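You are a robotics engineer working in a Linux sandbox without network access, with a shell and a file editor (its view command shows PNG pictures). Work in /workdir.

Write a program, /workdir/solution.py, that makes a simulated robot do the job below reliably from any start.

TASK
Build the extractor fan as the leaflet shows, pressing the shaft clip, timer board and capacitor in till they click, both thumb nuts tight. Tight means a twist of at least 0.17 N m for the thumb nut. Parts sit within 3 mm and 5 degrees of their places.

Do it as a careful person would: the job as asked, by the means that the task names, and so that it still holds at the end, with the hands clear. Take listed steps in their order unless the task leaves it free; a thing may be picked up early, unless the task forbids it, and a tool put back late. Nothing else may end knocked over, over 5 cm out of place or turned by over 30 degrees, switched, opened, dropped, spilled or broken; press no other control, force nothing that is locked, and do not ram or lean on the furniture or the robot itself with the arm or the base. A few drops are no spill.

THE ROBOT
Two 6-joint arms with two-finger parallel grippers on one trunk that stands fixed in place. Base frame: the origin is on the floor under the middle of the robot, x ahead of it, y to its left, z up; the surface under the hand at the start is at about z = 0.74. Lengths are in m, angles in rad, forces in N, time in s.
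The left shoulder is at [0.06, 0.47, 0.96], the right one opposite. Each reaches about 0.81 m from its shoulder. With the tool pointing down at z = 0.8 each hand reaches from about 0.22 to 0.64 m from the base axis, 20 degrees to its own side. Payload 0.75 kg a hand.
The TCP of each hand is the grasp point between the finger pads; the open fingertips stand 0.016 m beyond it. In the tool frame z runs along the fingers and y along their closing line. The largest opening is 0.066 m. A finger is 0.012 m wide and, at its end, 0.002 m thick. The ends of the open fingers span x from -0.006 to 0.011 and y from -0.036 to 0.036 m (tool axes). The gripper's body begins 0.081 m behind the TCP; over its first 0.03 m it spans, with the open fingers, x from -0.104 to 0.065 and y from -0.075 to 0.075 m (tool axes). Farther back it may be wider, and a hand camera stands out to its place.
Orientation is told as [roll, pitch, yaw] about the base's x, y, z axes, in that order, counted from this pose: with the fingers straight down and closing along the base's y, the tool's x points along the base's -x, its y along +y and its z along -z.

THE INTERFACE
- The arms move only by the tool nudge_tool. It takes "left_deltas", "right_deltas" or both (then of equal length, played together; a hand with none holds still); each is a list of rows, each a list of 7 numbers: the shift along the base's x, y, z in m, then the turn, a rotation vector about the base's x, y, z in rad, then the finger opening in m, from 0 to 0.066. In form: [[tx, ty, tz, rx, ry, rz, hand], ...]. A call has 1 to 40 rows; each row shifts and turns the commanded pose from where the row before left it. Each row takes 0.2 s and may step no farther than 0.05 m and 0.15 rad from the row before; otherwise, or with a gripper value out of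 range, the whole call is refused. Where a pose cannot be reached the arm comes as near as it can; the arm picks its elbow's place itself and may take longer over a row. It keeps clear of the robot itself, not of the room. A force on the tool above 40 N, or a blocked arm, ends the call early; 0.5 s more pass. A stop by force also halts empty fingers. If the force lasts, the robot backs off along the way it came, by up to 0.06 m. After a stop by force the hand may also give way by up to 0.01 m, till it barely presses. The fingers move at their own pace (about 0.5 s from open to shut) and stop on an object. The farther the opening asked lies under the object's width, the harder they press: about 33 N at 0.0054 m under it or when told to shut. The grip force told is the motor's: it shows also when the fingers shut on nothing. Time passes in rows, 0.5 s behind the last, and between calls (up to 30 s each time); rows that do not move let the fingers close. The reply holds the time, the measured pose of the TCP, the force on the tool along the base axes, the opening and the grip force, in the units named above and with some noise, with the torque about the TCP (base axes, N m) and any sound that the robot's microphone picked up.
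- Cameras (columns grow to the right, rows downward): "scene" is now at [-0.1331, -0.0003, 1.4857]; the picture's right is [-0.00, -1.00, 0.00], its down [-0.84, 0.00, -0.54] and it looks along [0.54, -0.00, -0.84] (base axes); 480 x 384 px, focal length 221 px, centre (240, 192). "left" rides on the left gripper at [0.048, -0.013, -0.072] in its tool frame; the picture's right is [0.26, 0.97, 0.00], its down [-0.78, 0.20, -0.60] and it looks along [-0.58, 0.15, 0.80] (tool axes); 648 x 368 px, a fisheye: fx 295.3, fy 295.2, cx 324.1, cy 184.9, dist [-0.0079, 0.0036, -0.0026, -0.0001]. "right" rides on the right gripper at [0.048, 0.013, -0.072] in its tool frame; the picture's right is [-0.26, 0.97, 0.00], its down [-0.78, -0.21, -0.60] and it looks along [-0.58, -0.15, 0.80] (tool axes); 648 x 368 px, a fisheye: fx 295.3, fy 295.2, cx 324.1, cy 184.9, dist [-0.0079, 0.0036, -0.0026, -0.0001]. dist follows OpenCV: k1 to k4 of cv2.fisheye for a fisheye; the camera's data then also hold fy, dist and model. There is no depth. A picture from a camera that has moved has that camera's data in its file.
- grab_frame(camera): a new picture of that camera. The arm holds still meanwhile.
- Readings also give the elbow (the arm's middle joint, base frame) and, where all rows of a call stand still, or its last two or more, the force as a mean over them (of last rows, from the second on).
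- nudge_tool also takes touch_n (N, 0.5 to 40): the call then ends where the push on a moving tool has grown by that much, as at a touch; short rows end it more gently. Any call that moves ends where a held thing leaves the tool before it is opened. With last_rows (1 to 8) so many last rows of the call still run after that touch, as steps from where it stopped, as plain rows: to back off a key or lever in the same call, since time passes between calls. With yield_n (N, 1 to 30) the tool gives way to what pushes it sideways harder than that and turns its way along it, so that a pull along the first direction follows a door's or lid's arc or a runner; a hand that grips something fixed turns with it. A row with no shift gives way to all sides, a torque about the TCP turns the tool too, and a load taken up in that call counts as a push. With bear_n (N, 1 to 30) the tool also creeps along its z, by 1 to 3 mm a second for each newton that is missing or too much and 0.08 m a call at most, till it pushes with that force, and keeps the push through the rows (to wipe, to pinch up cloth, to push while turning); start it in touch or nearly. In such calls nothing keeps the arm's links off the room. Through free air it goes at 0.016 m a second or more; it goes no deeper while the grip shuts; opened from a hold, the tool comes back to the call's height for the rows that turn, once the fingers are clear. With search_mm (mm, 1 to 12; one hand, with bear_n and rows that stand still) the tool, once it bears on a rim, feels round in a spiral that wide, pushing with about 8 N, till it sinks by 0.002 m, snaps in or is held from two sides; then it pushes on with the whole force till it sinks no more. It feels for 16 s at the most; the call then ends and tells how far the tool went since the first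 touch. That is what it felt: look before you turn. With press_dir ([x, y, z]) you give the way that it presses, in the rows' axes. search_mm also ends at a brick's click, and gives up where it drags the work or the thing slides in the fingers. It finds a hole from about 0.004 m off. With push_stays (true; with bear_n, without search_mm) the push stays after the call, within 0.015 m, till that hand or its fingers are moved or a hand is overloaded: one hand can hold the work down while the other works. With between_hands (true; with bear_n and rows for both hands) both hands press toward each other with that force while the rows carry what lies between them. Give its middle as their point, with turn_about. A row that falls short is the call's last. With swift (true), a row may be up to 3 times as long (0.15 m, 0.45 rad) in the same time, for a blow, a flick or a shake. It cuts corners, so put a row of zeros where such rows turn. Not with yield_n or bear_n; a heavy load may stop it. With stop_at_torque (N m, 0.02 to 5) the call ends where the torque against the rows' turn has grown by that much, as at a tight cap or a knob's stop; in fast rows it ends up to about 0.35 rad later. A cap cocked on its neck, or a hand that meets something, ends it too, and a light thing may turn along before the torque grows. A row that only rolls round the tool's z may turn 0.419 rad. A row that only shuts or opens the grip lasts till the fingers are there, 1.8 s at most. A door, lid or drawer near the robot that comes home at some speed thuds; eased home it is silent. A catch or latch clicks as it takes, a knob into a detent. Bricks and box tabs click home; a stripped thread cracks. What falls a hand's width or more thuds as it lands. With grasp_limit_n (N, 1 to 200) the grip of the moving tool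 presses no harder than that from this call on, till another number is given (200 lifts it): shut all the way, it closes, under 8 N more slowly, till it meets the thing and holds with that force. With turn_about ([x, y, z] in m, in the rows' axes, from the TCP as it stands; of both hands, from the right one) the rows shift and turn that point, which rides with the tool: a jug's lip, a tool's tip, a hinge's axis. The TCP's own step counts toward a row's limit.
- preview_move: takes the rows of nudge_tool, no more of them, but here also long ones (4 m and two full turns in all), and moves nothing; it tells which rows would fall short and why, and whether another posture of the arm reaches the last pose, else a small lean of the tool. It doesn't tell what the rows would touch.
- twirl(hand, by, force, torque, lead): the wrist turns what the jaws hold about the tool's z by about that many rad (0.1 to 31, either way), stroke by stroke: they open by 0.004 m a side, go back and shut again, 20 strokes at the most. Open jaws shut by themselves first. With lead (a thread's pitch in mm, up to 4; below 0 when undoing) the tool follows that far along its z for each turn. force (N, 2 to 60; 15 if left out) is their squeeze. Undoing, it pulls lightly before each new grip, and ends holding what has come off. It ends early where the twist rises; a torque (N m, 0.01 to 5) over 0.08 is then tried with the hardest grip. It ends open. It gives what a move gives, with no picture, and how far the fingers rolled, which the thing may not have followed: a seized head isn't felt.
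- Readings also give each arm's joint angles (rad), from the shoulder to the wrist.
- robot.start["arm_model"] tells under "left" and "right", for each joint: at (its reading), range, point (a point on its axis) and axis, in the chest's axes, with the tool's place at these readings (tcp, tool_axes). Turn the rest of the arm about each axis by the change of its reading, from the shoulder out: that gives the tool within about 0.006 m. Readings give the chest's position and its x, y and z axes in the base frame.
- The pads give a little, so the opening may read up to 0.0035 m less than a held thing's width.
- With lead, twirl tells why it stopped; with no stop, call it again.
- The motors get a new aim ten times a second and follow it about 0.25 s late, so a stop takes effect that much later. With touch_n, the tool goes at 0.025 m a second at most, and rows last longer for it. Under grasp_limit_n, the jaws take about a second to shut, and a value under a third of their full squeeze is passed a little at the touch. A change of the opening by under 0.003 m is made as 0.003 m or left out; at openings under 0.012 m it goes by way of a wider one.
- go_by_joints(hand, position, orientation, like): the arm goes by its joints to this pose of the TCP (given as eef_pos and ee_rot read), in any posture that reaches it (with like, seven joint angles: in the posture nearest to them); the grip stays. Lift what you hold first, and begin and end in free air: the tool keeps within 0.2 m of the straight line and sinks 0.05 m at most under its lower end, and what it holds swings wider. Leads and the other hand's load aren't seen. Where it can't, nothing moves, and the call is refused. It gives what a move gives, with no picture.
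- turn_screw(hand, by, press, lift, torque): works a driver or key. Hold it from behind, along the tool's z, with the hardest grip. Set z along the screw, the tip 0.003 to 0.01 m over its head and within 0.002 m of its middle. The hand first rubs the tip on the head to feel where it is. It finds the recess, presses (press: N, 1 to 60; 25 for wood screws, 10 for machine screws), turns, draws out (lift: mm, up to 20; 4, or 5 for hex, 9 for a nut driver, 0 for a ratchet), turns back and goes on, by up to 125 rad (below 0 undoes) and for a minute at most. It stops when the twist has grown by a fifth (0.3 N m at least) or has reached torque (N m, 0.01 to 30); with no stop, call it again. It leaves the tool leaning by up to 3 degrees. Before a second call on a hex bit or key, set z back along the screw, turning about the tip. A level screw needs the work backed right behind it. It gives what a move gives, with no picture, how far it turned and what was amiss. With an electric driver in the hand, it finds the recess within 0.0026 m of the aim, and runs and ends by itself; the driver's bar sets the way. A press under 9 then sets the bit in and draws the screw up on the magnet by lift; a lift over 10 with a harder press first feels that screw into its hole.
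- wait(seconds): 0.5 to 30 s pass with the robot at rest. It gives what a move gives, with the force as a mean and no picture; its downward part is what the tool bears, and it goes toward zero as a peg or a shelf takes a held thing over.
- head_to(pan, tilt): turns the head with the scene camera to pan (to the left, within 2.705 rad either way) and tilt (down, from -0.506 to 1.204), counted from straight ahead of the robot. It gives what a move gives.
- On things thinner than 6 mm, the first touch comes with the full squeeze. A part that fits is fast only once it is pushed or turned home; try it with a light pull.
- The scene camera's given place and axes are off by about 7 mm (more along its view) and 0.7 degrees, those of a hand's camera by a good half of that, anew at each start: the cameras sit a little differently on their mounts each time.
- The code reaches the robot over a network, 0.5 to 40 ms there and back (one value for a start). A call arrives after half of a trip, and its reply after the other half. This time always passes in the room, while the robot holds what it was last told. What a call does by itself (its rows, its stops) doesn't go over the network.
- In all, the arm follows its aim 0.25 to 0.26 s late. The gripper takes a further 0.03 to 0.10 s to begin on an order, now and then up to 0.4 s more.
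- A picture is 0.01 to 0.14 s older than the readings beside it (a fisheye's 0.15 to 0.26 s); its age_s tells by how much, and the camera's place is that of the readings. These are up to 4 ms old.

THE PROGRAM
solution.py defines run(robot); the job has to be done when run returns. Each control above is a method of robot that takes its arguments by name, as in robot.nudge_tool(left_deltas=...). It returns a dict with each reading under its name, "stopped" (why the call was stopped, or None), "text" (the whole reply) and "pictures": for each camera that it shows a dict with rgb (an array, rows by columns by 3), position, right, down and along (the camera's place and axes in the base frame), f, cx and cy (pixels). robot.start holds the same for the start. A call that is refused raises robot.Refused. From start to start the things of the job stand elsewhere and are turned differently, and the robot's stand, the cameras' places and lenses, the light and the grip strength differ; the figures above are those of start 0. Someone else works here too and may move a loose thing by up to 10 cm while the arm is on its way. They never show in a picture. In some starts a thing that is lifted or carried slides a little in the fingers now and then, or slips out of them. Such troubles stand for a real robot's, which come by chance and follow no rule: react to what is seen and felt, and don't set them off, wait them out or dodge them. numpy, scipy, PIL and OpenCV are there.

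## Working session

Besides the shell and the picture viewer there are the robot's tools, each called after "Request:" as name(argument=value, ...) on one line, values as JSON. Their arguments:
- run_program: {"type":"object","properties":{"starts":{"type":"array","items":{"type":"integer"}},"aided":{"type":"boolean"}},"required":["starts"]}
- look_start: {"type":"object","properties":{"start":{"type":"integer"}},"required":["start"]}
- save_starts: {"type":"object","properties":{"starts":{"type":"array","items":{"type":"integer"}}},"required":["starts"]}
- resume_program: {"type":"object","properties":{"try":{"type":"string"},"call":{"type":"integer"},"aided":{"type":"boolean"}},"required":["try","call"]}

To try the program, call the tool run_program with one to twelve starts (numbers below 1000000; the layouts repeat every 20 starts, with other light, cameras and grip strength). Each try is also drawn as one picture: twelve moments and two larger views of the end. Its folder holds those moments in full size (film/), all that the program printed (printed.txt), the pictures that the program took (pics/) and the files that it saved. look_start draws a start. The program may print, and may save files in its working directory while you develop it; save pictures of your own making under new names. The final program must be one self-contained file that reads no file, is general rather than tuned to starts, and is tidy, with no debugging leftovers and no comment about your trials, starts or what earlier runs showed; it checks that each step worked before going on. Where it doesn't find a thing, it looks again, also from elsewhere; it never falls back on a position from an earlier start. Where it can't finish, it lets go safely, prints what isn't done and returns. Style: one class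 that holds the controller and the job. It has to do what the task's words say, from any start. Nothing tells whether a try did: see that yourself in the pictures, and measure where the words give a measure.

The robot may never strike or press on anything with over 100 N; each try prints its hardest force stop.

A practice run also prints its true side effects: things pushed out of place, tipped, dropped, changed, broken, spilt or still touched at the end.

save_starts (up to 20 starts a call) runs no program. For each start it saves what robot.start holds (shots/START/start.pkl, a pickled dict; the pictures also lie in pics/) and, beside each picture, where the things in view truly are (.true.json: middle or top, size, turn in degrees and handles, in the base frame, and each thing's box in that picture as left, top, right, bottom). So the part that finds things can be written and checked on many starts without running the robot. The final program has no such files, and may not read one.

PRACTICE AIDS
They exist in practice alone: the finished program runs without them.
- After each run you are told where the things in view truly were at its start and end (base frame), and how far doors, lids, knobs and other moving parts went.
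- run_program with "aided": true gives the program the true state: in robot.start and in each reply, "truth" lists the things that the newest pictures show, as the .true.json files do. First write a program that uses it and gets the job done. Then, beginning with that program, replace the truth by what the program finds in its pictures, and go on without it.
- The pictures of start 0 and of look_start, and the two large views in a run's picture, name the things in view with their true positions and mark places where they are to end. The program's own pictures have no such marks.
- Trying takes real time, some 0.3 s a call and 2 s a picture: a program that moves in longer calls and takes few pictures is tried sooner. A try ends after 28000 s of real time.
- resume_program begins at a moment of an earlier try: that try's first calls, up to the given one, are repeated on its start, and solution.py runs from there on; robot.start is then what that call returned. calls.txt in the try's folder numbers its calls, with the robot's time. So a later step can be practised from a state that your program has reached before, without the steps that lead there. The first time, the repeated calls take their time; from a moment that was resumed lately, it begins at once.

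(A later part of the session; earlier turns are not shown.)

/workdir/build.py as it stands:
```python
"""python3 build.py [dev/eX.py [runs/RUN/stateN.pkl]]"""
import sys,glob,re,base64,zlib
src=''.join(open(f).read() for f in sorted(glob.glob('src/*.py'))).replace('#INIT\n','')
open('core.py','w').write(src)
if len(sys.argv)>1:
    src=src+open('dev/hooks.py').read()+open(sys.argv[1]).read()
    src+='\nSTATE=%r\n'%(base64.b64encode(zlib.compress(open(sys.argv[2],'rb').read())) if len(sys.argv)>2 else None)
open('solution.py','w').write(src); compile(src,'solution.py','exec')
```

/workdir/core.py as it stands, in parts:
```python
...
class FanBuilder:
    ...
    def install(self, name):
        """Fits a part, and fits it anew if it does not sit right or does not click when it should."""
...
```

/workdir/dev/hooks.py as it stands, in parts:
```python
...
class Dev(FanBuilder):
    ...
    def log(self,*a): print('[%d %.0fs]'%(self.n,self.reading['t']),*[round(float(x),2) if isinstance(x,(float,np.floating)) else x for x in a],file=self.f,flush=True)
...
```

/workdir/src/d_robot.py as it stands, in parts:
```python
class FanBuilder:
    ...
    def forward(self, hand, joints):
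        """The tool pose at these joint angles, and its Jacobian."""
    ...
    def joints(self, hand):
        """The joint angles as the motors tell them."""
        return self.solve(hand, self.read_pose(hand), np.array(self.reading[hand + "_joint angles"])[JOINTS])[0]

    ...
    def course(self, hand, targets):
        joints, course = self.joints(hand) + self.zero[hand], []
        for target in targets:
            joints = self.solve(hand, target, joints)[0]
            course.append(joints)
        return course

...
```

```bash
cd /workdir && cat src/a_geom.py src/c_fit.py
```

```text
"""Builds the extractor fan. All lengths are in mm and all poses are 4x4 matrices in the base frame."""
from functools import cache

import cv2
import numpy as np
from scipy.optimize import least_squares
from scipy.sparse.csgraph import dijkstra
from scipy.spatial import ConvexHull
from scipy.spatial.transform import Rotation

TABLE = 740.0
HANDS = ("left", "right")
OTHER = {"left": "right", "right": "left"}
SHOULDER = {"left": np.array([60.0, 470.0]), "right": np.array([60.0, -470.0])}
SHOULDER_HEIGHT, UPPER_ARM, ELBOW_OFFSET, FOREARM, HAND_LENGTH, REACH = 960.0, 305.8, 0.196, 300.0, 199.8, 598.0
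TOOL_DOWN = np.diag([-1.0, 1.0, -1.0, 1.0])
JOINTS = [0, 1, 3, 4, 5, 6]
STIFFNESS = np.array([200.0, 200.0, 260.0, 55.0, 55.0, 55.0]) * 1000
OPEN = 66.0
TIP = 16.0
inv = np.linalg.inv
norm = np.linalg.norm


# ---------------------------------------------------------------- geometry

def pose(shift=(0, 0, 0), turn=(0, 0, 0)):
    """The pose that turns by a rotation vector and then shifts."""
    matrix = np.eye(4)
    matrix[:3, :3] = cv2.Rodrigues(np.array(turn, float))[0]
    matrix[:3, 3] = shift
    return matrix


def flat(x, y, yaw=0.0, z=TABLE):
    return pose((x, y, z), (0, 0, yaw))


def raised(matrix, height):
    return pose((0, 0, height)) @ matrix


def turn_of(matrix):
    return Rotation.from_matrix(matrix[:3, :3]).as_rotvec()


def twist_of(matrix):
    return np.r_[matrix[:3, 3], turn_of(matrix)]


def yaw_of(matrix):
    return np.arctan2(matrix[1, 0], matrix[0, 0])


def tilt_of(matrix):
    return np.arccos(np.clip(matrix[2, 2], -1, 1))


def apply(matrix, points):
    return np.asarray(points, float) @ matrix[:3, :3].T + matrix[:3, 3]


def wrap(angle):
    return (angle + np.pi) % (2 * np.pi) - np.pi


def between(first, second, share):
    """The pose a share of the way from the first to the second."""
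    matrix = pose(turn=share * turn_of(second @ inv(first))) @ first
    matrix[:3, 3] = first[:3, 3] + share * (second[:3, 3] - first[:3, 3])
    return matrix


def straight(start, end, pace):
    """Poses along a straight line, no more than pace apart."""
    count = int(max(norm(end[:3, 3] - start[:3, 3]) / pace, norm(turn_of(end @ inv(start))) / 0.1)) + 1
    return [between(start, end, (i + 1) / count) for i in range(count)]


def lean_of(tool):
    return np.arccos(np.clip(-tool[..., 2, 2], -1, 1))


def heading_of(tool):
    return np.arctan2(-tool[0, 1], tool[1, 1])


def tool_at(point, heading, lean=0.0):
    """A tool pose whose camera looks toward heading and whose fingers lean that way."""
    return pose(point, (0, 0, heading)) @ pose(turn=(0, -lean, 0)) @ TOOL_DOWN


def bearing(hand, point):
    away = np.asarray(point)[:2] - SHOULDER[hand]
    return np.arctan2(away[1], away[0])


def span(hand, point):
    return norm(np.asarray(point)[:2] - SHOULDER[hand])


def nearest_hand(point):
    return min(HANDS, key=lambda hand: span(hand, point))


def upright(hand, point, spin):
    return tool_at(point, bearing(hand, point) + spin)


def postures(hand, tools):
    """The elbow-up joint angles for many tool poses, and how far the wrist is then from the shoulder."""
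    side = 1 if hand == "left" else -1
    x, y, z = (tools[:, :3, 3] - HAND_LENGTH * tools[:, :3, 2] - np.r_[SHOULDER[hand], SHOULDER_HEIGHT]).T
    swing, slope, far = np.arctan2(y, x), np.arctan2(np.hypot(x, y), z), norm([x, y, z], axis=0)
    upper, lower = (np.arccos(np.clip((a * a + far * far - b * b) / (2 * a * far), -1, 1))
                    for a, b in ((UPPER_ARM, FOREARM), (FOREARM, UPPER_ARM)))
    forearm = Rotation.from_euler("ZY", np.c_[swing, slope + lower]).as_matrix()
    wrist = forearm.transpose(0, 2, 1) @ tools[:, :3, :3]
    return np.c_[-side * swing, slope - upper - ELBOW_OFFSET, upper + lower + ELBOW_OFFSET,
                 -side * np.arctan2(wrist[:, 1, 2], wrist[:, 0, 2]), np.arccos(wrist[:, 2, 2].clip(-1, 1)),
                 -side * np.arctan2(wrist[:, 2, 1], -wrist[:, 2, 0])], far


def strain(hand, tools):
    """How awkward tool poses are for an arm; infinite where it can't take them safely."""
    joints, far = postures(hand, tools)
    swing, shoulder, elbow, roll, pitch, spin = joints.T
    fine = (far < REACH) & (np.abs(swing) < 1.9) & (shoulder > -0.7) & (shoulder < 1.225) & (elbow < 2.6) \
        & (np.abs(roll) < 1.3) & (pitch > 0.15) & (pitch < 2.08) & (np.abs(spin) < 2.9)
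    cost = ((far - 570).clip(0) / 28) ** 2 + 0.03 * spin ** 2 + 2 * (np.abs(spin) - 2.4).clip(0) + 0.3 * roll ** 2 \
        + 2 * (0.6 - pitch).clip(0) + 12 * (shoulder - 1.09).clip(0) + 200 * (shoulder - 1.185).clip(0)
    return np.where(fine, cost, np.inf)


def effort(hand, tools):
    """The strain at tool poses and on the way up from them."""
    every = tools.reshape(-1, 4, 4)
    return ((strain(hand, every) + strain(hand, raised(every, 45))) / 2).reshape(tools.shape[:-2])


def within_reach(hand, tool):
    """The pose, drawn toward the shoulder if the arm is too short for it."""
    away = tool[:3, 3] - HAND_LENGTH * tool[:3, 2] - np.r_[SHOULDER[hand], SHOULDER_HEIGHT]
    excess = norm(away[:2]) - np.sqrt((REACH - 1) ** 2 - away[2] ** 2)
    return pose(np.r_[-max(excess, 0) * away[:2] / norm(away[:2]), 0]) @ tool


def circle(radius, z=0.0, centre=(0, 0), count=16, start=0.0, end=360.0):
    angle = np.radians(start + (np.arange(count) + 0.5) / count * (end - start))
    return np.c_[centre[0] + radius * np.cos(angle), centre[1] + radius * np.sin(angle), np.full(count, z)]


def corners(xs, ys, zs):
    return np.array([(x, y, z) for x in xs for y in ys for z in zs], float)


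def solid(*points):
    """The convex hull of the points: its bounding planes and its corners."""
    hull = ConvexHull(np.vstack(points))
    return np.unique(np.round(hull.equations, 5), axis=0), hull.points[hull.vertices]


def box(xs, ys, zs):
    return solid(corners(xs, ys, zs))


def drum(radius, low, high, centre=(0, 0)):
    return solid(circle(radius, low, centre, 20), circle(radius, high, centre, 20))


def tube(inner, outer, low, high, centre=(0, 0), start=0, end=360):
    return [solid(*[circle(r, z, centre, 2, a - 7.5, a + 22.5) for r in (inner, outer) for z in (low, high)])
            for a in range(start, end, 15)]


def hidden(points, eye, solids, margin=-0.4):
    """Which points have one of the solids between them and the eye."""
    covered = np.zeros(len(points), bool)
    for planes, _ in solids:
        here = points @ planes[:, :3].T + planes[:, 3] - margin
        slope = (eye - points) @ planes[:, :3].T + 1e-9
        cross = -here / slope
        enter = np.where(slope < 0, cross, 0).max(1).clip(0)
        leave = np.where(slope > 0, cross, 1).min(1).clip(None, 1)
        covered |= enter < leave
    return covered


# ---------------------------------------------------------------- pictures

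def project(lens, points):
    """Pixels of points given in the axes of a fisheye camera."""
    fx, fy, cx, cy, k1, k2, k3, k4 = lens
    radius = np.hypot(points[..., 0], points[..., 1]) + 1e-9
    angle = np.arctan2(radius, points[..., 2])
    square = angle * angle
    scale = angle * (1 + square * (k1 + square * (k2 + square * (k3 + square * k4)))) / radius
    return np.stack([fx * scale * points[..., 0] + cx, fy * scale * points[..., 1] + cy], -1)


def rays(lens, pixels):
    fx, fy, cx, cy, k1, k2, k3, k4 = lens
    x, y = (pixels[..., 0] - cx) / fx, (pixels[..., 1] - cy) / fy
    bent = angle = np.hypot(x, y) + 1e-9
    for _ in range(4):
        square = angle * angle
        angle = bent / (1 + square * (k1 + square * (k2 + square * (k3 + square * k4))))
    return np.stack([np.sin(angle) * x / bent, np.sin(angle) * y / bent, np.cos(angle)], -1)


def sample(image, pixels):
    count = pixels.size // 2
    grid = np.zeros((count + -count % 1024, 2), np.float32)
    grid[:count] = pixels.reshape(-1, 2)
    values = cv2.remap(image, grid.reshape(-1, 1024, 2), None, cv2.INTER_LINEAR, borderMode=cv2.BORDER_REPLICATE)
    return values.reshape((-1,) + image.shape[2:])[:count].reshape(pixels.shape[:-1] + image.shape[2:])


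def in_frame(lens, pixels, border=4):
    u, v = pixels[..., 0], pixels[..., 1]
    inside = (u > border) & (u < 647 - border) & (v > border) & (v < 367 - border)
    return inside & (np.hypot(u - lens[2], v - lens[3]) < 316 - border)


def features(rgb):
    """Brightness and two colour contrasts; edges are looked for in these."""
    red, green, blue = cv2.split(np.sqrt(rgb.astype(np.float32) + 6) * 22)
    colour = cv2.GaussianBlur(cv2.merge([red - blue, green - (red + blue) / 2]), (0, 0), 0.7)
    return np.dstack([(red + green + blue) / 3, colour * 1.2])


# ---------------------------------------------------------------- fitting a model to a picture

def in_sight(view, points, blockers):
    """Which points lie in the picture with neither the fingers nor a blocker before them."""
    eye = view["camera"][:3, 3]
    free = in_frame(view["lens"], project(view["lens"], apply(inv(view["camera"]), points)))
    for where, solids, margin in [(view["tool"], view["fingers"], 0.8), *[(w, s, 0.3) for w, s in blockers]]:
        free &= ~hidden(apply(inv(where), points), apply(inv(where), eye), solids, margin)
    return free


def visible_edges(view, shape, place, blockers):
    """The edges of a shape at a place that the camera can see, in the base frame."""
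    eye = apply(inv(place), view["camera"][:3, 3])
    edges = outline(shape, eye)
    edges = edges[~hidden(edges[:, :3], eye, shape["solids"])]
    points, turn = apply(place, edges[:, :3]), place[:3, :3].T
    return np.c_[points, edges[:, 3:6] @ turn, edges[:, 6:9] @ turn, edges[:, 9]][in_sight(view, points, blockers)]


def edge_pixels(view, edges):
    """Where edges lie in the picture: pixel, tangent, normal and half width."""
    local = inv(view["camera"])
    centre, ahead, aside = (project(view["lens"], apply(local, edges[:, :3] + shift))
                            for shift in (0, edges[:, 3:6] * 0.5, edges[:, 6:9]))
    tangent = (ahead - centre) / (norm(ahead - centre, axis=1)[:, None] + 1e-9)
    normal = np.c_[-tangent[:, 1], tangent[:, 0]]
    half = ((aside - centre) * normal).sum(1)
    normal *= np.where(half < 0, -1, 1)[:, None]
    return centre, tangent, normal, np.where(edges[:, 9] <= SLOT, np.abs(half).clip(1), 0)


def find_edges(view, edges, reach):
    """The strongest fitting edge near each model edge: its pixel, normal, offset and weight."""
    centre, tangent, normal, half = edge_pixels(view, edges)
    offsets = np.arange(-reach, reach + 0.01, 0.5)

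    def slope(shift):
        spots = centre[:, None] + (offsets + shift[:, None])[..., None] * normal[:, None]
        return sum(sample(view["features"], spots + (along * tangent + 0.7 * normal)[:, None])
                   - sample(view["features"], spots + (along * tangent - 0.7 * normal)[:, None])
                   for along in (-1.3, 0, 1.3)) / 3

    kind = edges[:, 9:].astype(int)
    change = slope(-half) - (slope(half) * (kind <= SLOT)[..., None] if (kind <= SLOT).any() else 0)
    strength = np.where(kind == STEP, norm(change, axis=2), (change * CONTRAST[kind]).sum(2))
    peaks = (strength[:, 1:-1] >= strength[:, :-2]) & (strength[:, 1:-1] >= strength[:, 2:])
    merit = peaks * np.sqrt(strength[:, 1:-1].clip(0)) * np.exp(-0.7 * (offsets[1:-1] / reach) ** 2)
    best, each = merit.argmax(1) + 1, np.arange(len(edges))
    before, top, after = (strength[each, best + k] for k in (-1, 0, 1))
    offset = offsets[best] + 0.25 * np.clip((before - after) / (before - 2 * top + after - 1e-9), -2, 2)
    weight = np.clip((top - 3) / 12, 0, 1) * (merit.max(1) > 0)
    return centre + normal * offset[:, None], normal, offset, weight


def shifted(place, axes, change):
    return axes @ pose(change[:3], change[3:]) @ inv(axes) @ place


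def refine(view, shape, prior, sigma, axes, blockers, change, reaches):
    """Gauss-Newton steps on a change of the prior place, given in axes and held back by sigma."""
    local = inv(view["camera"])
    information, found, count = np.zeros((6, 6)), 0.0, 0
    for reach in reaches:
        place = shifted(prior, axes, change)
        edges = visible_edges(view, shape, place, blockers)
        count = len(edges)
        if count < 8:
            break
        target, normal, _, weight = find_edges(view, edges, reach)
        own = apply(inv(place), edges[:, :3])

        def across(trial):
            return (project(view["lens"], apply(local @ shifted(prior, axes, trial), own)) * normal).sum(1)

        goal, start, first = (target * normal).sum(1), across(change), change
        steps = np.array([1e-2] * 3 + [1e-4] * 3)
        jacobian = np.stack([(across(change + d) - start) / s for d, s in zip(np.diag(steps), steps)], 1)
        for scale in (0.5, 0.3, 0.2, 0.2):
            miss = goal - start - jacobian @ (change - first)
            trust = weight / (1 + (miss / (scale * reach)) ** 2) ** 2 * (4 / reach ** 2)
            information = jacobian.T @ (jacobian * trust[:, None])
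            change = change + np.linalg.solve(information + np.diag(sigma ** -2.0),
                                              jacobian.T @ (trust * miss) - change / sigma ** 2)
        found = (weight * np.exp(-(miss / 0.8) ** 2)).sum()
    return {"place": shifted(prior, axes, change), "change": change, "information": information,
            "found": found, "match": found / max(count, 20)}


def guesses(view, shape, prior, sigma, axes, blockers, tries):
    """Promising changes of the prior place, from a random search on a blurred picture."""
    edges = visible_edges(view, shape, prior, blockers)
    if len(edges) < 8:
        return []
    edges = edges[::1 + len(edges) // 160]
    _, _, normal, half = edge_pixels(view, edges)
    own, local = apply(inv(axes), edges[:, :3]), inv(view["camera"]) @ axes
    kind, random = edges[:, 9].astype(int), np.random.default_rng(0)

    def scores(changes, blur):
        image = cv2.GaussianBlur(view["features"], (0, 0), blur)
        moved = own @ Rotation.from_rotvec(changes[:, 3:]).as_matrix().transpose(0, 2, 1) + changes[:, None, :3]
        pixels = project(view["lens"], apply(local, moved))
        step = normal * (half + 1.6 * blur)[:, None]
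        low, middle, high = (sample(image, pixels + k * step) for k in (-1, 0, 1))
        ridge, slope = (((change * CONTRAST[kind]).sum(2)) for change in (2 * middle - low - high, high - low))
        strength = np.where(kind <= SLOT, ridge - np.abs(slope) / 2, np.where(kind == STEP, norm(high - low, axis=2), slope) / 2)
        return (np.tanh(strength.clip(0) / 20) * in_frame(view["lens"], pixels)).mean(1) \
            - 0.004 * ((changes / sigma) ** 2).sum(1)

    changes = random.normal(size=(tries, 6)) * sigma
    changes = changes[np.argsort(-scores(changes, 2.5))[:12]]
    for spread, blur in ((0.3, 2.5), (0.2, 2.0), (0.12, 1.6), (0.07, 1.2)):
        near = changes[:, None] + random.normal(size=(12, tries // 30, 6)) * sigma * spread
        near[:, 0] = changes
        merit = scores(near.reshape(-1, 6), blur).reshape(12, -1)
        changes = near[np.arange(12), merit.argmax(1)]
    return list(changes[np.argsort(-merit.max(1))[:4]])


def fit(view, shape, prior, sigma, axes=None, blockers=(), tries=0):
    """The place near the prior where the shape matches the picture best.

    sigma tells how far it may be shifted (mm) and turned (degrees) along and about the given axes."""
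    sigma = np.r_[sigma[:3], np.radians(sigma[3:])]
    axes = prior if axes is None else axes
    starts = [np.zeros(6)] + (guesses(view, shape, prior, sigma, axes, blockers, tries) if tries else [])
    fits = [refine(view, shape, prior, sigma, axes, blockers, start, (6, 4, 2.5, 2)) for start in starts]
    return max(fits, key=lambda f: f["found"] - 0.3 * ((f["change"] / sigma) ** 2).sum())


# ---------------------------------------------------------------- searching pictures by colour

WOOD = (0, 0, -0.15)


def silhouette(view, points):
    """The pixels that the hull of these points covers."""
    mask = np.zeros(view["rgb"].shape[:2], np.uint8)
    pixels = project(view["lens"], apply(inv(view["camera"]), points))
    return cv2.fillConvexPoly(mask, cv2.convexHull(np.round(pixels).astype(np.int32)), 1) > 0


def tints(view):
    """Warmth, greenness and brightness of each pixel against the table's, and which pixels show the room."""
    red, green, blue = cv2.split(np.log(cv2.GaussianBlur(view["rgb"].astype(np.float32), (0, 0), 0.8) + 8))
    colours = np.dstack([red - blue, green - (red + blue) / 2, (red + green + blue) / 3])
    shown = in_frame(view["lens"], np.dstack(np.mgrid[:368, :648][::-1]), 6)
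    for half in np.split(finger_skin(view["width"]), 2):
        for z in range(16, -70, -8):
            shown &= ~silhouette(view, apply(view["tool"], half[np.abs(half[:, 2] - z + 4) < 9] * (1.15, 1, 1)))
    pixels = project(view["lens"], apply(inv(view["camera"]), corners(range(200, 720, 10), range(-400, 650, 10), (TABLE,))))
    table = sample(colours, pixels[sample(shown.astype(np.float32), pixels) > 0.9])
    return colours - np.median(table[table[:, 0] >= np.median(table[:, 0])], 0), shown


def likeness(colours, colour):
    return np.exp(-(((colours - np.float32(colour)) / np.float32([0.33, 0.13, 0.8])) ** 2).sum(-1))


def likely_spots(views, masks, colour, filled, free, height, count=30):
    """The spots on the table where the pictures most look like a patch of this colour and size."""
    step = 6 if filled > 60 else 3 if filled > 12 else 2
    grid = np.mgrid[100:900:step, -620:860:step, 1:2].transpose(1, 2, 3, 0)[:, :, 0] * (1, 1, TABLE + height)
    radius = norm(np.mgrid[-free - 12:free + 13:step, -free - 12:free + 13:step], axis=0)
    kernels = [(radius <= filled).astype(np.float32), ((radius >= free) & (radius <= free + 12)).astype(np.float32)]
    sums = np.zeros(grid.shape[:2] + (3,), np.float32)
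    for view, mask in zip(views, masks):
        x, y, z = view["camera"][:3, 3]
        near = np.hypot(grid[:, :1, 0] - x, grid[:1, :, 1] - y) < 1.4 * (z - TABLE)
        layers = np.dstack([likeness(view["tints"], colour) * mask, likeness(view["tints"], WOOD) * mask, mask])
        sums[near] += sample(layers, project(view["lens"], apply(inv(view["camera"]), grid[near])))
    inside, around = (cv2.filter2D(sums, -1, k / k.sum()) for k in kernels)
    inside, around = (share[..., :2] / (share[..., 2:] + 0.2) for share in (inside, around))
    merit = (inside - around)[..., 0] * np.minimum(1.5 * around[..., 1], 1) ** 2 * (grid[..., 0] > 190) * (grid[..., 0] < 790)
    spots = []
    while len(spots) < count and merit.max() > 0.06:
        spot = grid.reshape(-1, 3)[merit.argmax()]
        spots.append((spot, merit.max()))
        merit[norm(grid - spot, axis=2) < max(filled, 20)] = 0
    return spots
```

```bash
cd /workdir && W=200 ./st.sh 031_start14 "install cover" 60; cat st.sh; cat sm.py
```

```text
[605 1010s] ===== install cover
[605 1010s] route cover right 23 3.06 [316.18  37.97 786.35] True
[607 1015s] spot housing [ 0.47  0.12 -0.28] [-0.05  0.06  0.14] found 194 match 0.94
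[609 1020s] spot cover [ 0.71 -0.22 -1.68] [-0.02  0.49  0.13] found 246 match 0.81
[613 1024s] spot cover [0.22 0.13 0.24] [0.05 0.13 0.04] found 237 match 0.81
[616 1028s] grip cover 34.5 32.4 [ 0.39 -0.72 -0.34  0.    0.   -0.  ]
[618 1030s] hold cover [ 0.1  -0.41 -0.53] [ 0.09 -0.06 -0.12] found 194 match 0.73 slid [ 0.12 -0.4  -0.57] [ 0.07 -0.05 -0.13] found 194 match 0.73
[618 1030s] inhand cover below tcp 25.93 tilt 1 0.43 err [0.   0.   0.45] w 34.5
[620 1036s] hold cover [ 0.16 -0.42 -0.58] [ 0.06 -0.   -0.1 ] found 205 match 0.77 slid [ 0.18 -0.41 -0.63] [ 0.05  0.01 -0.11] found 205 match 0.77
[620 1036s] inhand cover below tcp 25.55 tilt 1 0.31 err [ 0.82 -0.08  0.1 ] w 34.5
[626 1043s] hold cover [ 0.17 -0.4  -0.63] [ 0.05  0.01 -0.12] found 204 match 0.77 slid [ 0.19 -0.4  -0.67] [ 0.04  0.02 -0.13] found 204 match 0.77
[626 1043s] inhand cover below tcp 25.88 tilt 0 0.27 err [0.94 0.04 0.49] w 34.5
[633 1051s] FAILED the hand does not get over the seat of the cover
[639 1063s] lower [-0.26 -0.22 21.7 ] [-4.12, -3.04, -0.82]
[640 1065s] lower [-1.67 -1.22 17.82] [-2.78, -2.52, -0.32]
[641 1066s] lower [-0.57 -0.03 15.51] [-3.39, -2.58, -0.78]
[642 1068s] lower [ 0.13  0.68 15.09] [0.27, 0.35, -0.14]
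[643 1069s] lower [-0.88  0.   13.  ] [0.67, 0.3, -0.35]
[644 1071s] lower [-0.18  0.18 11.  ] [-3.66, -2.83, -0.3]
[645 1072s] lower [-0.79 -0.21  8.1 ] [1.64, 1.11, -1.08]
[646 1074s] lower [-1.31 -1.2   3.52] [-2.25, -2.04, -0.54]
[647 1075s] lower [-0.11 -0.11  1.7 ] [-3.16, -3.12, 0.0]
[648 1076s] lower [-0.01  0.3   1.39] [-0.65, -0.72, 4.07]
[651 1085s] cpu 153.71
#!/bin/bash
# st.sh RUN "step" [maxlines]: log of one step
awk -v p="$2" '/=====/{on=($0 ~ p)} on' runs/$1/out.txt | grep -vE "\] (candidate|study${4})" | cut -c1-${W:-135} | head -${3:-60}
"python3 sm.py RUNPREFIX... : summary of runs"
import sys,glob,re,numpy as np
EXP={'mount':(-22,0,12.6),'flap':(-48.9,64.1,35),'motor':(-22,0,27),'impeller':(-22,0,36),'clip':(-22,0,47.6),'board':(65.5,-34,35),'capacitor':(60,26,31),'ring':(-22,0,57.3),'filter':(-22,0,60),'cover':(0,0,66.3)}
def nums(s): return [float(x) for x in re.findall(r'-?(?:\d+\.?\d*(?:e-?\d+)?|inf)',s)]
def one(d):
    L=open(d+'/out.txt').read().split('\n'); out=[]; step=''; T={}; info={}; hy={'left':[],'right':[]}; hand='left'; tw={}
    for l in L:
        m=re.match(r'\[(\d+) (\d+)s\] +(.*)',l)
        if not m:
            if l.strip(): out.append('   '+l[:170])
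            continue
        n,t,s=m.groups(); w=s.split()
        if w[0]=='=====': step=' '.join(w[2:]) or w[1]
        elif w[0]=='TRUE' and w[1] in EXP:
            x=nums(s); e=np.array(x[:3])-EXP[w[1]]; T[w[1]]=(np.linalg.norm(e),x[4],x[3])
        elif w[0]=='errors' and max(nums(re.sub(r'nut \d','',s)))>10: out.append(s)
        elif w[0]=='stand': out.append(f'[{n}] '+s[:s.rindex('[')])
        elif w[0]=='route':
            hand='left' if ' left ' in s else 'right'
            if w[-1]=='False': info.setdefault(step,[]).append('relay')
        elif w[0]=='hold' and 'hold' not in prev and 'grip' in prev: hy[hand].append(nums(s[s.index('['):])[1])
        elif w[0] in('LOST','FAILED','no','NOT','SLID','slipped') or s.startswith('found again'): out.append(f'[{n}] {step}: {s[:110]}')
        elif w[0]=='!!' and not s.endswith("None ['heard: snap']"): out.append(f'[{n}] {step}: {s[:130]}')
        elif w[0]=='inserted' and np.any(nums(s[s.index('['):])[:2]): info.setdefault(step,[]).append('peck')
        elif w[0] in('pressed','tamped'): info.setdefault(step,[]).append(w[0][0]+'%.0f'%nums(re.sub(r'nut \d','',s))[0]+('*' if 'snap' in s or 'True' in s else ''))
        elif w[0]=='inhand':
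            x=nums(re.sub(r'nut \d','',s)); e=np.array(x[3:6])
            if (abs(e[2])>2.2 or abs(x[1]-x[2])>3.5) and w[1]!='housing': info.setdefault(step,[]).append('E%.0f/%.0f'%(e[2],x[2]-x[1]))
        elif w[0]=='seated':
            x=nums(re.sub(r'nut \d','',s))
            if np.linalg.norm(x[:3])>3 or x[3]>4: info.setdefault(step,[]).append('S%.0f/%.0f'%(np.linalg.norm(x[:3]),x[3]))
        elif w[0]=='misfit':
            v=nums(re.sub(r'nut \d','',s))[0]
            if v>0.9: info.setdefault(step,[]).append('M%.1f'%v)
        elif w[0]=='tightened': info.setdefault(step,[]).append('T'+w[-1]+'@%.0f'%tw.get(step,0))
        elif w[0]=='turn': tw[step]=float(w[3])
        elif w[0]=='cpu': out.append(f'{n} calls {t}s cpu {w[1]}')
        if w[0] in('grip','hold','route'): prev=w[0]
    seen={}
    for o in out: seen.setdefault(re.sub(r'[-\d.]+','',o),[]).append(o)
    out=[v[0]+(f' x{len(v)}' if len(v)>1 else '') for v in seen.values()][:14]
    info={k:[x for x in v if x!='peck']+([f"peck{v.count('peck')}"] if 'peck' in v else []) for k,v in info.items()}
    print('##',d.split('/')[-1]); print(*out,sep='\n')
    print(' '.join(f"{k[:4] if k[:3]!='nut' else k}:{','.join(v)}" for k,v in info.items()))
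    print('true',' '.join(f"{k[:4]} {v[0]:.1f}/{v[1]:.0f}"+(f'/yaw{v[2]:.0f}' if k in('flap','board') and abs((v[2]+180)%360-180)>2 else '') for k,v in T.items() if v[0]>1.7 or v[1]>1 or k in('flap','board') and abs((v[2]+180)%360-180)>2),'| holdy',*[f'{np.median(v):.1f}' for v in hy.values() if v])
for a in sys.argv[1:]:
    for d in sorted(glob.glob(f'runs/{a}*')): one(d)
```

```bash
cd /workdir && ls runs/031_start14 | head -40; sed -n '618,636p' runs/031_start14/calls.txt | cut -c1-600
```

```text
calls.txt
film
film.png
out.txt
pics
printed.txt
solution.py
state0.pkl
state105.pkl
state174.pkl
state222.pkl
state268.pkl
state312.pkl
state392.pkl
state437.pkl
state527.pkl
state564.pkl
state60.pkl
state605.pkl
views.pkl
618 1030.0 s grab_frame
619 1036.3 s nudge_tool
620 1036.3 s grab_frame
621 1038.1 s nudge_tool
622 1039.3 s nudge_tool
623 1040.4 s nudge_tool
624 1041.5 s nudge_tool
625 1042.6 s nudge_tool
626 1042.6 s grab_frame
627 1044.5 s nudge_tool
628 1045.6 s nudge_tool
629 1046.7 s nudge_tool
630 1047.8 s nudge_tool
631 1048.9 s nudge_tool
632 1050.0 s nudge_tool
633 1051.2 s nudge_tool
634 1057.1 s nudge_tool
635 1058.2 s nudge_tool
636 1059.3 s nudge_tool
```

```bash
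cd /workdir && ls dev && cat > dev/e60.py <<'EOF'
def experiment(b):
    drive=b.drive
    def d(hand,course,loads=None,learn=True):
        j0=b.joints(hand)+b.zero[hand]
        r=drive(hand,course,loads,learn)
        j1=b.joints(hand)+b.zero[hand]
        if len(course)<4:
            b.log('drive',hand,'want',(course[-1]-j0)*1000,'miss',(j1-course[-1])*1000,'xyz',b.forward(hand,j1)[0][:3,3]-b.forward(hand,course[-1])[0][:3,3])
            b.log('      sag',b.lag[hand][:,0]*1000,'fric',b.lag[hand][:,1]*1000)
        return r
    b.drive=d
    b.install('cover')
EOF
python3 build.py dev/e60.py runs/031_start14/state605.pkl
```

```text
base0.py
e1.py
e10.py
e11.py
e2.py
e3.py
e30.py
e31.py
e4.py
e5.py
e6.py
e7.py
e8.py
e9.py
full.py
hooks.py
kin.py
```

Request:
resume_program(try="031_start14", call=605, aided=true)

```text
start 14: the program ran to its end; ended at 1070 s after 42 calls; force stops 0; side effects: none; picture: runs/032_start14/film.png
truly, at the start (base frame, m): fan housing middle [0.418, 0.341, 0.782], turned 2.0 degrees; draught flap middle [0.55, 0.105, 0.781], turned -64.0 degrees; rubber motor mount middle [0.429, 0.166, 0.748], turned -155.0 degrees; fan motor middle [0.571, 0.331, 0.763], turned -138.0 degrees; blue impeller middle [0.319, 0.558, 0.75], turned 142.0 degrees; grey inlet ring middle [0.616, 0.455, 0.747], turned 144.0 degrees; round lint filter middle [0.39, -0.18, 0.747], turned -83.0 degrees; grille cover middle [0.565, -0.057, 0.76], turned -11.0 degrees; timer board middle [0.587, 0.124, 0.779], turned -154.0 degrees; capacitor middle [0.439, 0.083, 0.752], turned -126.0 degrees; thumb nut middle [0.481, 0.542, 0.747], turned -146.0 degrees; small slotted holder middle [0.57, 0.115, 0.756], turned -64.0 degrees
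truly, at the end (base frame, m): fan housing middle [0.301, 0.042, 0.782], turned 91.0 degrees; draught flap middle [0.249, -0.008, 0.775], turned 91.0 degrees; rubber motor mount middle [0.313, 0.02, 0.753], turned 157.0 degrees; fan motor middle [0.313, 0.02, 0.767], turned 178.0 degrees; blue impeller middle [0.313, 0.02, 0.776], turned 67.0 degrees; grey inlet ring middle [0.313, 0.02, 0.797], turned 84.0 degrees; round lint filter middle [0.312, 0.02, 0.8], turned -68.0 degrees; grille cover middle [0.312, 0.042, 0.806], turned 91.0 degrees; timer board middle [0.345, 0.108, 0.775], turned 91.0 degrees; capacitor middle [0.286, 0.102, 0.771], turned -166.0 degrees; thumb nut middle [0.481, 0.542, 0.747], turned -146.0 degrees; small slotted holder middle [0.568, 0.115, 0.756], turned -64.0 degrees
```

```bash
cd /workdir && cut -c1-220 runs/032_start14/out.txt | sed -n '1,90p'
```

```text
[605 1010s] route cover right 23 3.06 [316.18  37.97 786.35] True
[607 1014s] spot housing [ 0.46  0.19 -0.09] [-0.02  0.08  0.11] found 196 match 0.95
[609 1019s] spot cover [ 0.88 -0.32 -1.58] [0.03 0.5  0.12] found 242 match 0.80
[610 1021s] drive right want [ -5.05  39.59 -13.     2.29 -24.24   3.64] miss [  0.07  -5.41  12.75   1.61 -13.34   4.82] xyz [-0.36  0.19 -0.12]
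[610 1021s]       sag [  0.05 -10.11   7.85  -6.   -28.28   6.29] fric [ 1.54 15.6   4.92  2.57  1.    9.29]
[611 1021s] spot cover [-0.21  0.1  -1.16] [-0.02  0.15  0.03] found 234 match 0.80
[612 1023s] drive right want [ -0.27  34.22 -10.2   -0.84 -15.82  -4.35] miss [  0.64  -6.43  10.57   0.38  -4.06 -11.17] xyz [-1.16 -0.31  0.65]
[612 1023s]       sag [  0.05  -7.75   4.2   -6.   -26.78  10.92] fric [ 1.54 15.83  5.93  2.57  1.    6.95]
[613 1024s] drive right want [ -0.63  11.41 -10.03  -0.63  -1.45  11.54] miss [ 0.51  0.4   0.7  -2.9   3.17 -0.71] xyz [-0.57 -0.63 -0.73]
[613 1024s]       sag [  0.05  -7.87   3.99  -6.   -27.8   11.13] fric [ 1.54 15.82  5.98  2.57  1.12  7.04]
[614 1025s] drive right want [-0.51 -0.41 -0.7   2.9  -3.16  0.72] miss [ 0.15 -1.26 -4.91  3.16  3.06 -2.94] xyz [0.44 1.07 2.34]
[614 1025s]       sag [  0.05  -7.87   6.05  -7.32 -28.7   11.13] fric [ 1.54 15.82  5.51  2.23  1.24  7.04]
[615 1026s] drive right want [-0.15  1.24  4.95 -3.15 -3.07  2.92] miss [-0.16  1.22 -0.09  0.54 -2.64 -3.02] xyz [ 0.23  0.18 -0.56]
[615 1026s]       sag [  0.05  -8.29   6.08  -7.52 -27.96  12.1 ] fric [ 1.54 15.75  5.53  2.32  1.13  7.32]
[616 1027s] grip cover 34.3 32.5 [-0.17 -0.96  0.87  0.   -0.   -0.  ]
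[618 1030s] hold cover [-1.08 -0.34 -0.89] [-0.18 -0.42  0.21] found 190 match 0.72 slid [-1.09 -0.34 -0.89] [-0.18 -0.42  0.21] found 190 match 0.72
[618 1030s] inhand cover below tcp 23.94 tilt 1 0.44 err [0.   0.   0.14] w 34.3
[620 1036s] hold cover [-1.08 -0.33 -0.85] [-0.16 -0.41  0.23] found 201 match 0.76 slid [-1.09 -0.32 -0.84] [-0.15 -0.41  0.23] found 200 match 0.76
[620 1036s] inhand cover below tcp 24.58 tilt 1 0.57 err [0.58 0.34 0.73] w 34.3
[621 1038s] drive right want [ -2.96   5.08  28.19  16.05 -31.53 -31.78] miss [ 0.97  0.28  0.6  -1.61  5.17  1.03] xyz [-1.07 -0.86 -0.48]
[621 1038s]       sag [ -3.02 -20.32  16.19   4.06 -34.93  -2.88] fric [ 1.3  18.17  6.11  2.98  1.36  7.42]
[622 1039s] drive right want [-0.97 -0.28 -0.61  1.6  -5.15 -1.02] miss [ 1.12 -0.06 -2.38 -1.86  3.04  2.5 ] xyz [-0.37  0.14  0.6 ]
[622 1039s]       sag [ -3.02 -20.32  16.19   4.74 -36.04  -2.88] fric [ 1.3  18.17  6.11  3.03  1.45  7.42]
[623 1040s] drive right want [ -1.11   9.8   11.58   4.44 -20.39 -10.54] miss [ 0.29  0.31  4.21 -3.    1.53  3.95] xyz [-0.63 -1.46 -1.67]
[623 1040s]       sag [ -3.02 -20.45  14.49   5.71 -36.54  -4.49] fric [ 1.3  18.16  5.93  3.13  1.5   7.58]
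[624 1042s] drive right want [-0.28 -0.34 -4.18  2.99 -1.54 -3.95] miss [  0.09   0.97 -18.14  -2.99   9.75   2.86] xyz [1.73 2.13 4.69]
[624 1042s]       sag [ -3.02 -20.45  21.62   6.62 -39.51  -5.47] fric [ 1.3  18.16  2.39  3.23  1.85  7.69]
[625 1043s] drive right want [-0.09 -0.94 18.11  3.   -9.74 -2.86] miss [  0.3    0.37 -16.03  -3.43   4.34   2.61] xyz [2.13 2.53 4.38]
[625 1043s]       sag [ -3.02 -20.45  26.24   7.61 -40.76  -6.26] fric [ 1.3  18.16  4.14  3.37  2.03  7.79]
[626 1044s] drive right want [-0.3  -0.37 16.03  3.43 -4.34 -2.61] miss [ 0.39  1.41  0.55  0.83 -2.66  0.82] xyz [-0.12  0.34 -0.89]
[626 1044s]       sag [ -3.02 -20.45  26.1    7.37 -40.    -6.5 ] fric [ 1.3  18.16  4.1   3.33  1.92  7.83]
[627 1045s] drive right want [-0.39 -1.42 -0.54 -0.83  2.66 -0.82] miss [-0.6   2.   -2.99  2.17  5.01 -1.26] xyz [-0.32 -0.16 -0.08]
[627 1045s]       sag [ -3.02 -21.38  26.1    7.37 -41.87  -6.5 ] fric [ 1.3  18.55  4.1   3.33  1.    7.83]
[628 1045s] hold cover [-1.09 -0.32 -0.85] [-0.15 -0.4   0.22] found 202 match 0.76 slid [-1.09 -0.32 -0.85] [-0.14 -0.39  0.22] found 201 match 0.76
[628 1045s] inhand cover below tcp 24.38 tilt 0 0.33 err [ 1.13 -0.19  0.57] w 34.3
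[629 1047s] drive right want [  0.5  -11.5   -6.56  -4.51  12.7    9.31] miss [ 0.56 -2.58  0.3  -1.41 -6.1   3.43] xyz [0.82 1.04 1.3 ]
[629 1047s]       sag [ -3.02 -20.53  25.99   7.93 -40.13  -7.87] fric [ 1.3  18.24  4.15  3.    1.91  7.03]
[630 1048s] drive right want [-0.56  2.56 -0.28  1.43  6.1  -3.44] miss [ 0.25 11.81 -4.81 -2.05  4.9   2.66] xyz [-0.49 -0.88 -5.37]
[630 1048s]       sag [ -3.02 -24.48  28.31   8.52 -41.42  -8.64] fric [ 1.3  16.08  3.25  3.26  1.38  7.36]
[631 1049s] drive right want [ -0.25  -2.05  13.97   4.6  -22.23 -10.68] miss [ 0.5   0.04 -5.86  0.67 -0.28 -2.6 ] xyz [0.59 1.54 1.8 ]
[631 1049s]       sag [ -3.02 -24.49  30.09   8.34 -41.33  -7.95] fric [ 1.3  16.08  4.13  3.2   1.34  7.11]
[632 1050s] drive right want [-0.5  -0.06  5.89 -0.67  0.28  2.6 ] miss [ 0.26  2.63 10.46 -0.73 -5.67 -0.35] xyz [-1.06 -1.76 -4.66]
[632 1050s]       sag [ -3.02 -24.49  27.25   8.34 -39.38  -7.84] fric [ 1.3  16.08  3.01  3.2   1.    7.18]
[633 1051s] drive right want [ -0.26  -2.61 -10.49   0.74   5.67   0.34] miss [-0.03 -8.57 14.27  1.11 -6.93  0.57] xyz [-0.85 -1.25  0.62]
[633 1051s]       sag [ -3.02 -21.79  23.07   8.34 -37.38  -7.84] fric [ 1.3  15.2   5.02  3.2   1.96  7.18]
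[634 1052s] drive right want [  0.03   8.48 -14.09  -1.1    6.82  -0.6 ] miss [-0.5  -8.29 15.7  -0.05 -3.61 -0.98] xyz [-1.15 -2.33 -0.06]
[634 1052s]       sag [ -3.02 -19.07  18.93   8.34 -36.44  -7.84] fric [ 1.3  16.63  6.65  3.2   2.33  7.18]
[635 1054s] drive right want [  0.5    8.38 -15.88   0.05   3.72   1.02] miss [-1.14  3.67 -1.83 -0.59  3.26  1.7 ] xyz [ 0.26 -0.77 -1.57]
[635 1054s]       sag [ -3.02 -20.1   19.42   8.34 -37.29  -7.84] fric [ 1.3  16.2   6.5   3.2   2.07  7.18]
[636 1055s] drive right want [  1.14   3.44   7.63   2.42 -15.06  -7.22] miss [-1.2  -4.42 14.77  4.31 -9.3  -7.34] xyz [-0.7  -1.35 -1.6 ]
[636 1055s]       sag [ -3.02 -20.1   19.42   8.34 -37.29  -7.84] fric [ 1.3  16.2   6.5   3.2   2.07  7.18]
[636 1055s] lower [-0.7  -1.35 13.83] [0.25, 1.19, -0.47]
[637 1057s] drive right want [ 1.2  11.82 -9.39 -2.39 -2.39  1.81] miss [-0.99 -1.71  6.83 -1.75 -4.66 -1.07] xyz [ 0.4  -1.16 -1.19]
[637 1057s]       sag [ -3.02 -20.1   19.42   8.34 -37.29  -7.84] fric [ 1.3  16.2   6.5   3.2   2.07  7.18]
[637 1057s] lower [ 0.4  -1.16  8.64] [-1.85, -2.53, -0.1]
[638 1058s] drive right want [ 0.99  8.82 -2.32  3.54 -5.95 -3.99] miss [-1.28 -3.01  7.89  3.07 -9.09 -5.14] xyz [ 0.47 -0.15 -0.41]
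[638 1058s]       sag [ -3.02 -20.1   19.42   8.34 -37.29  -7.84] fric [ 1.3  16.2   6.5   3.2   2.07  7.18]
[638 1058s] lower [ 0.47 -0.16  4.23] [-1.17, -1.6, -0.51]
[639 1060s] drive right want [ 1.28  9.21 -4.36 -1.51  0.21  0.86] miss [-0.9  -4.28  2.57  1.99 -4.02 -0.1 ] xyz [0.66 0.44 1.8 ]
[639 1060s]       sag [ -3.02 -20.1   19.42   8.34 -37.29  -7.84] fric [ 1.3  16.2   6.5   3.2   2.07  7.18]
[639 1060s] lower [0.66 0.44 2.03] [-1.51, -1.78, 0.88]
[640 1061s] drive right want [ 0.9   6.04 -1.65 -1.55  1.57 -1.09] miss [-1.38 -7.26  4.53  3.73 -5.12 -0.89] xyz [0.75 0.55 3.03]
[640 1061s]       sag [ -3.02 -20.1   19.42   8.34 -37.29  -7.84] fric [ 1.3  16.2   6.5   3.2   2.07  7.18]
[640 1061s] lower [0.75 0.55 2.03] [0.83, -0.66, 7.08]
[640 1061s] inserted cover [0. 0. 0.] 0.03
[641 1063s] drive right want [ 1.38  2.91 -6.79 -4.84 11.13  3.84] miss [-0.56  0.88 -1.19  0.54 -2.37  3.04] xyz [ 0.67  0.45 -0.09]
[641 1063s]       sag [ -3.02 -20.1   19.42   8.34 -37.29  -7.84] fric [ 1.3  16.2   6.5   3.2   2.07  7.18]
[641 1063s] bear 6.0 [ 0.67  0.44 -0.06] [-1.72, -1.41, 6.86]
[642 1064s] drive right want [ 0.57 -0.7   1.18 -0.48  2.25 -3.15] miss [-0.48 -1.48  2.64  0.61 -3.77 -2.05] xyz [0.37 0.04 0.1 ]
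[642 1064s]       sag [ -3.02 -20.1   19.42   8.34 -37.29  -7.84] fric [ 1.3  16.2   6.5   3.2   2.07  7.18]
[642 1064s] bear 6 [0.37 0.04 0.04] [2.2, 4.33, 4.91]
[643 1066s] drive right want [0. 0. 0. 0. 0. 0.] miss [-0.1  -0.34  0.65  0.06 -0.24 -0.24] xyz [-0.  -0.1  0. ]
[643 1066s]       sag [ -3.02 -20.1   19.42   8.34 -37.29  -7.84] fric [ 1.3  16.2   6.5   3.2   2.07  7.18]
[643 1066s] pressed cover 0.04 False
[647 1070s] spot cover [-0.11 -0.09 -0.03] [-0.38  0.08 -0.18] found 243 match 0.83
[647 1070s] spot cover [ 0.05 -0.01  0.05] [-0.13  0.06  0.05] found 244 match 0.84
[647 1070s] seated cover [-0.   -0.47  0.09] 0.04
[647 1070s] cpu 4.46
```

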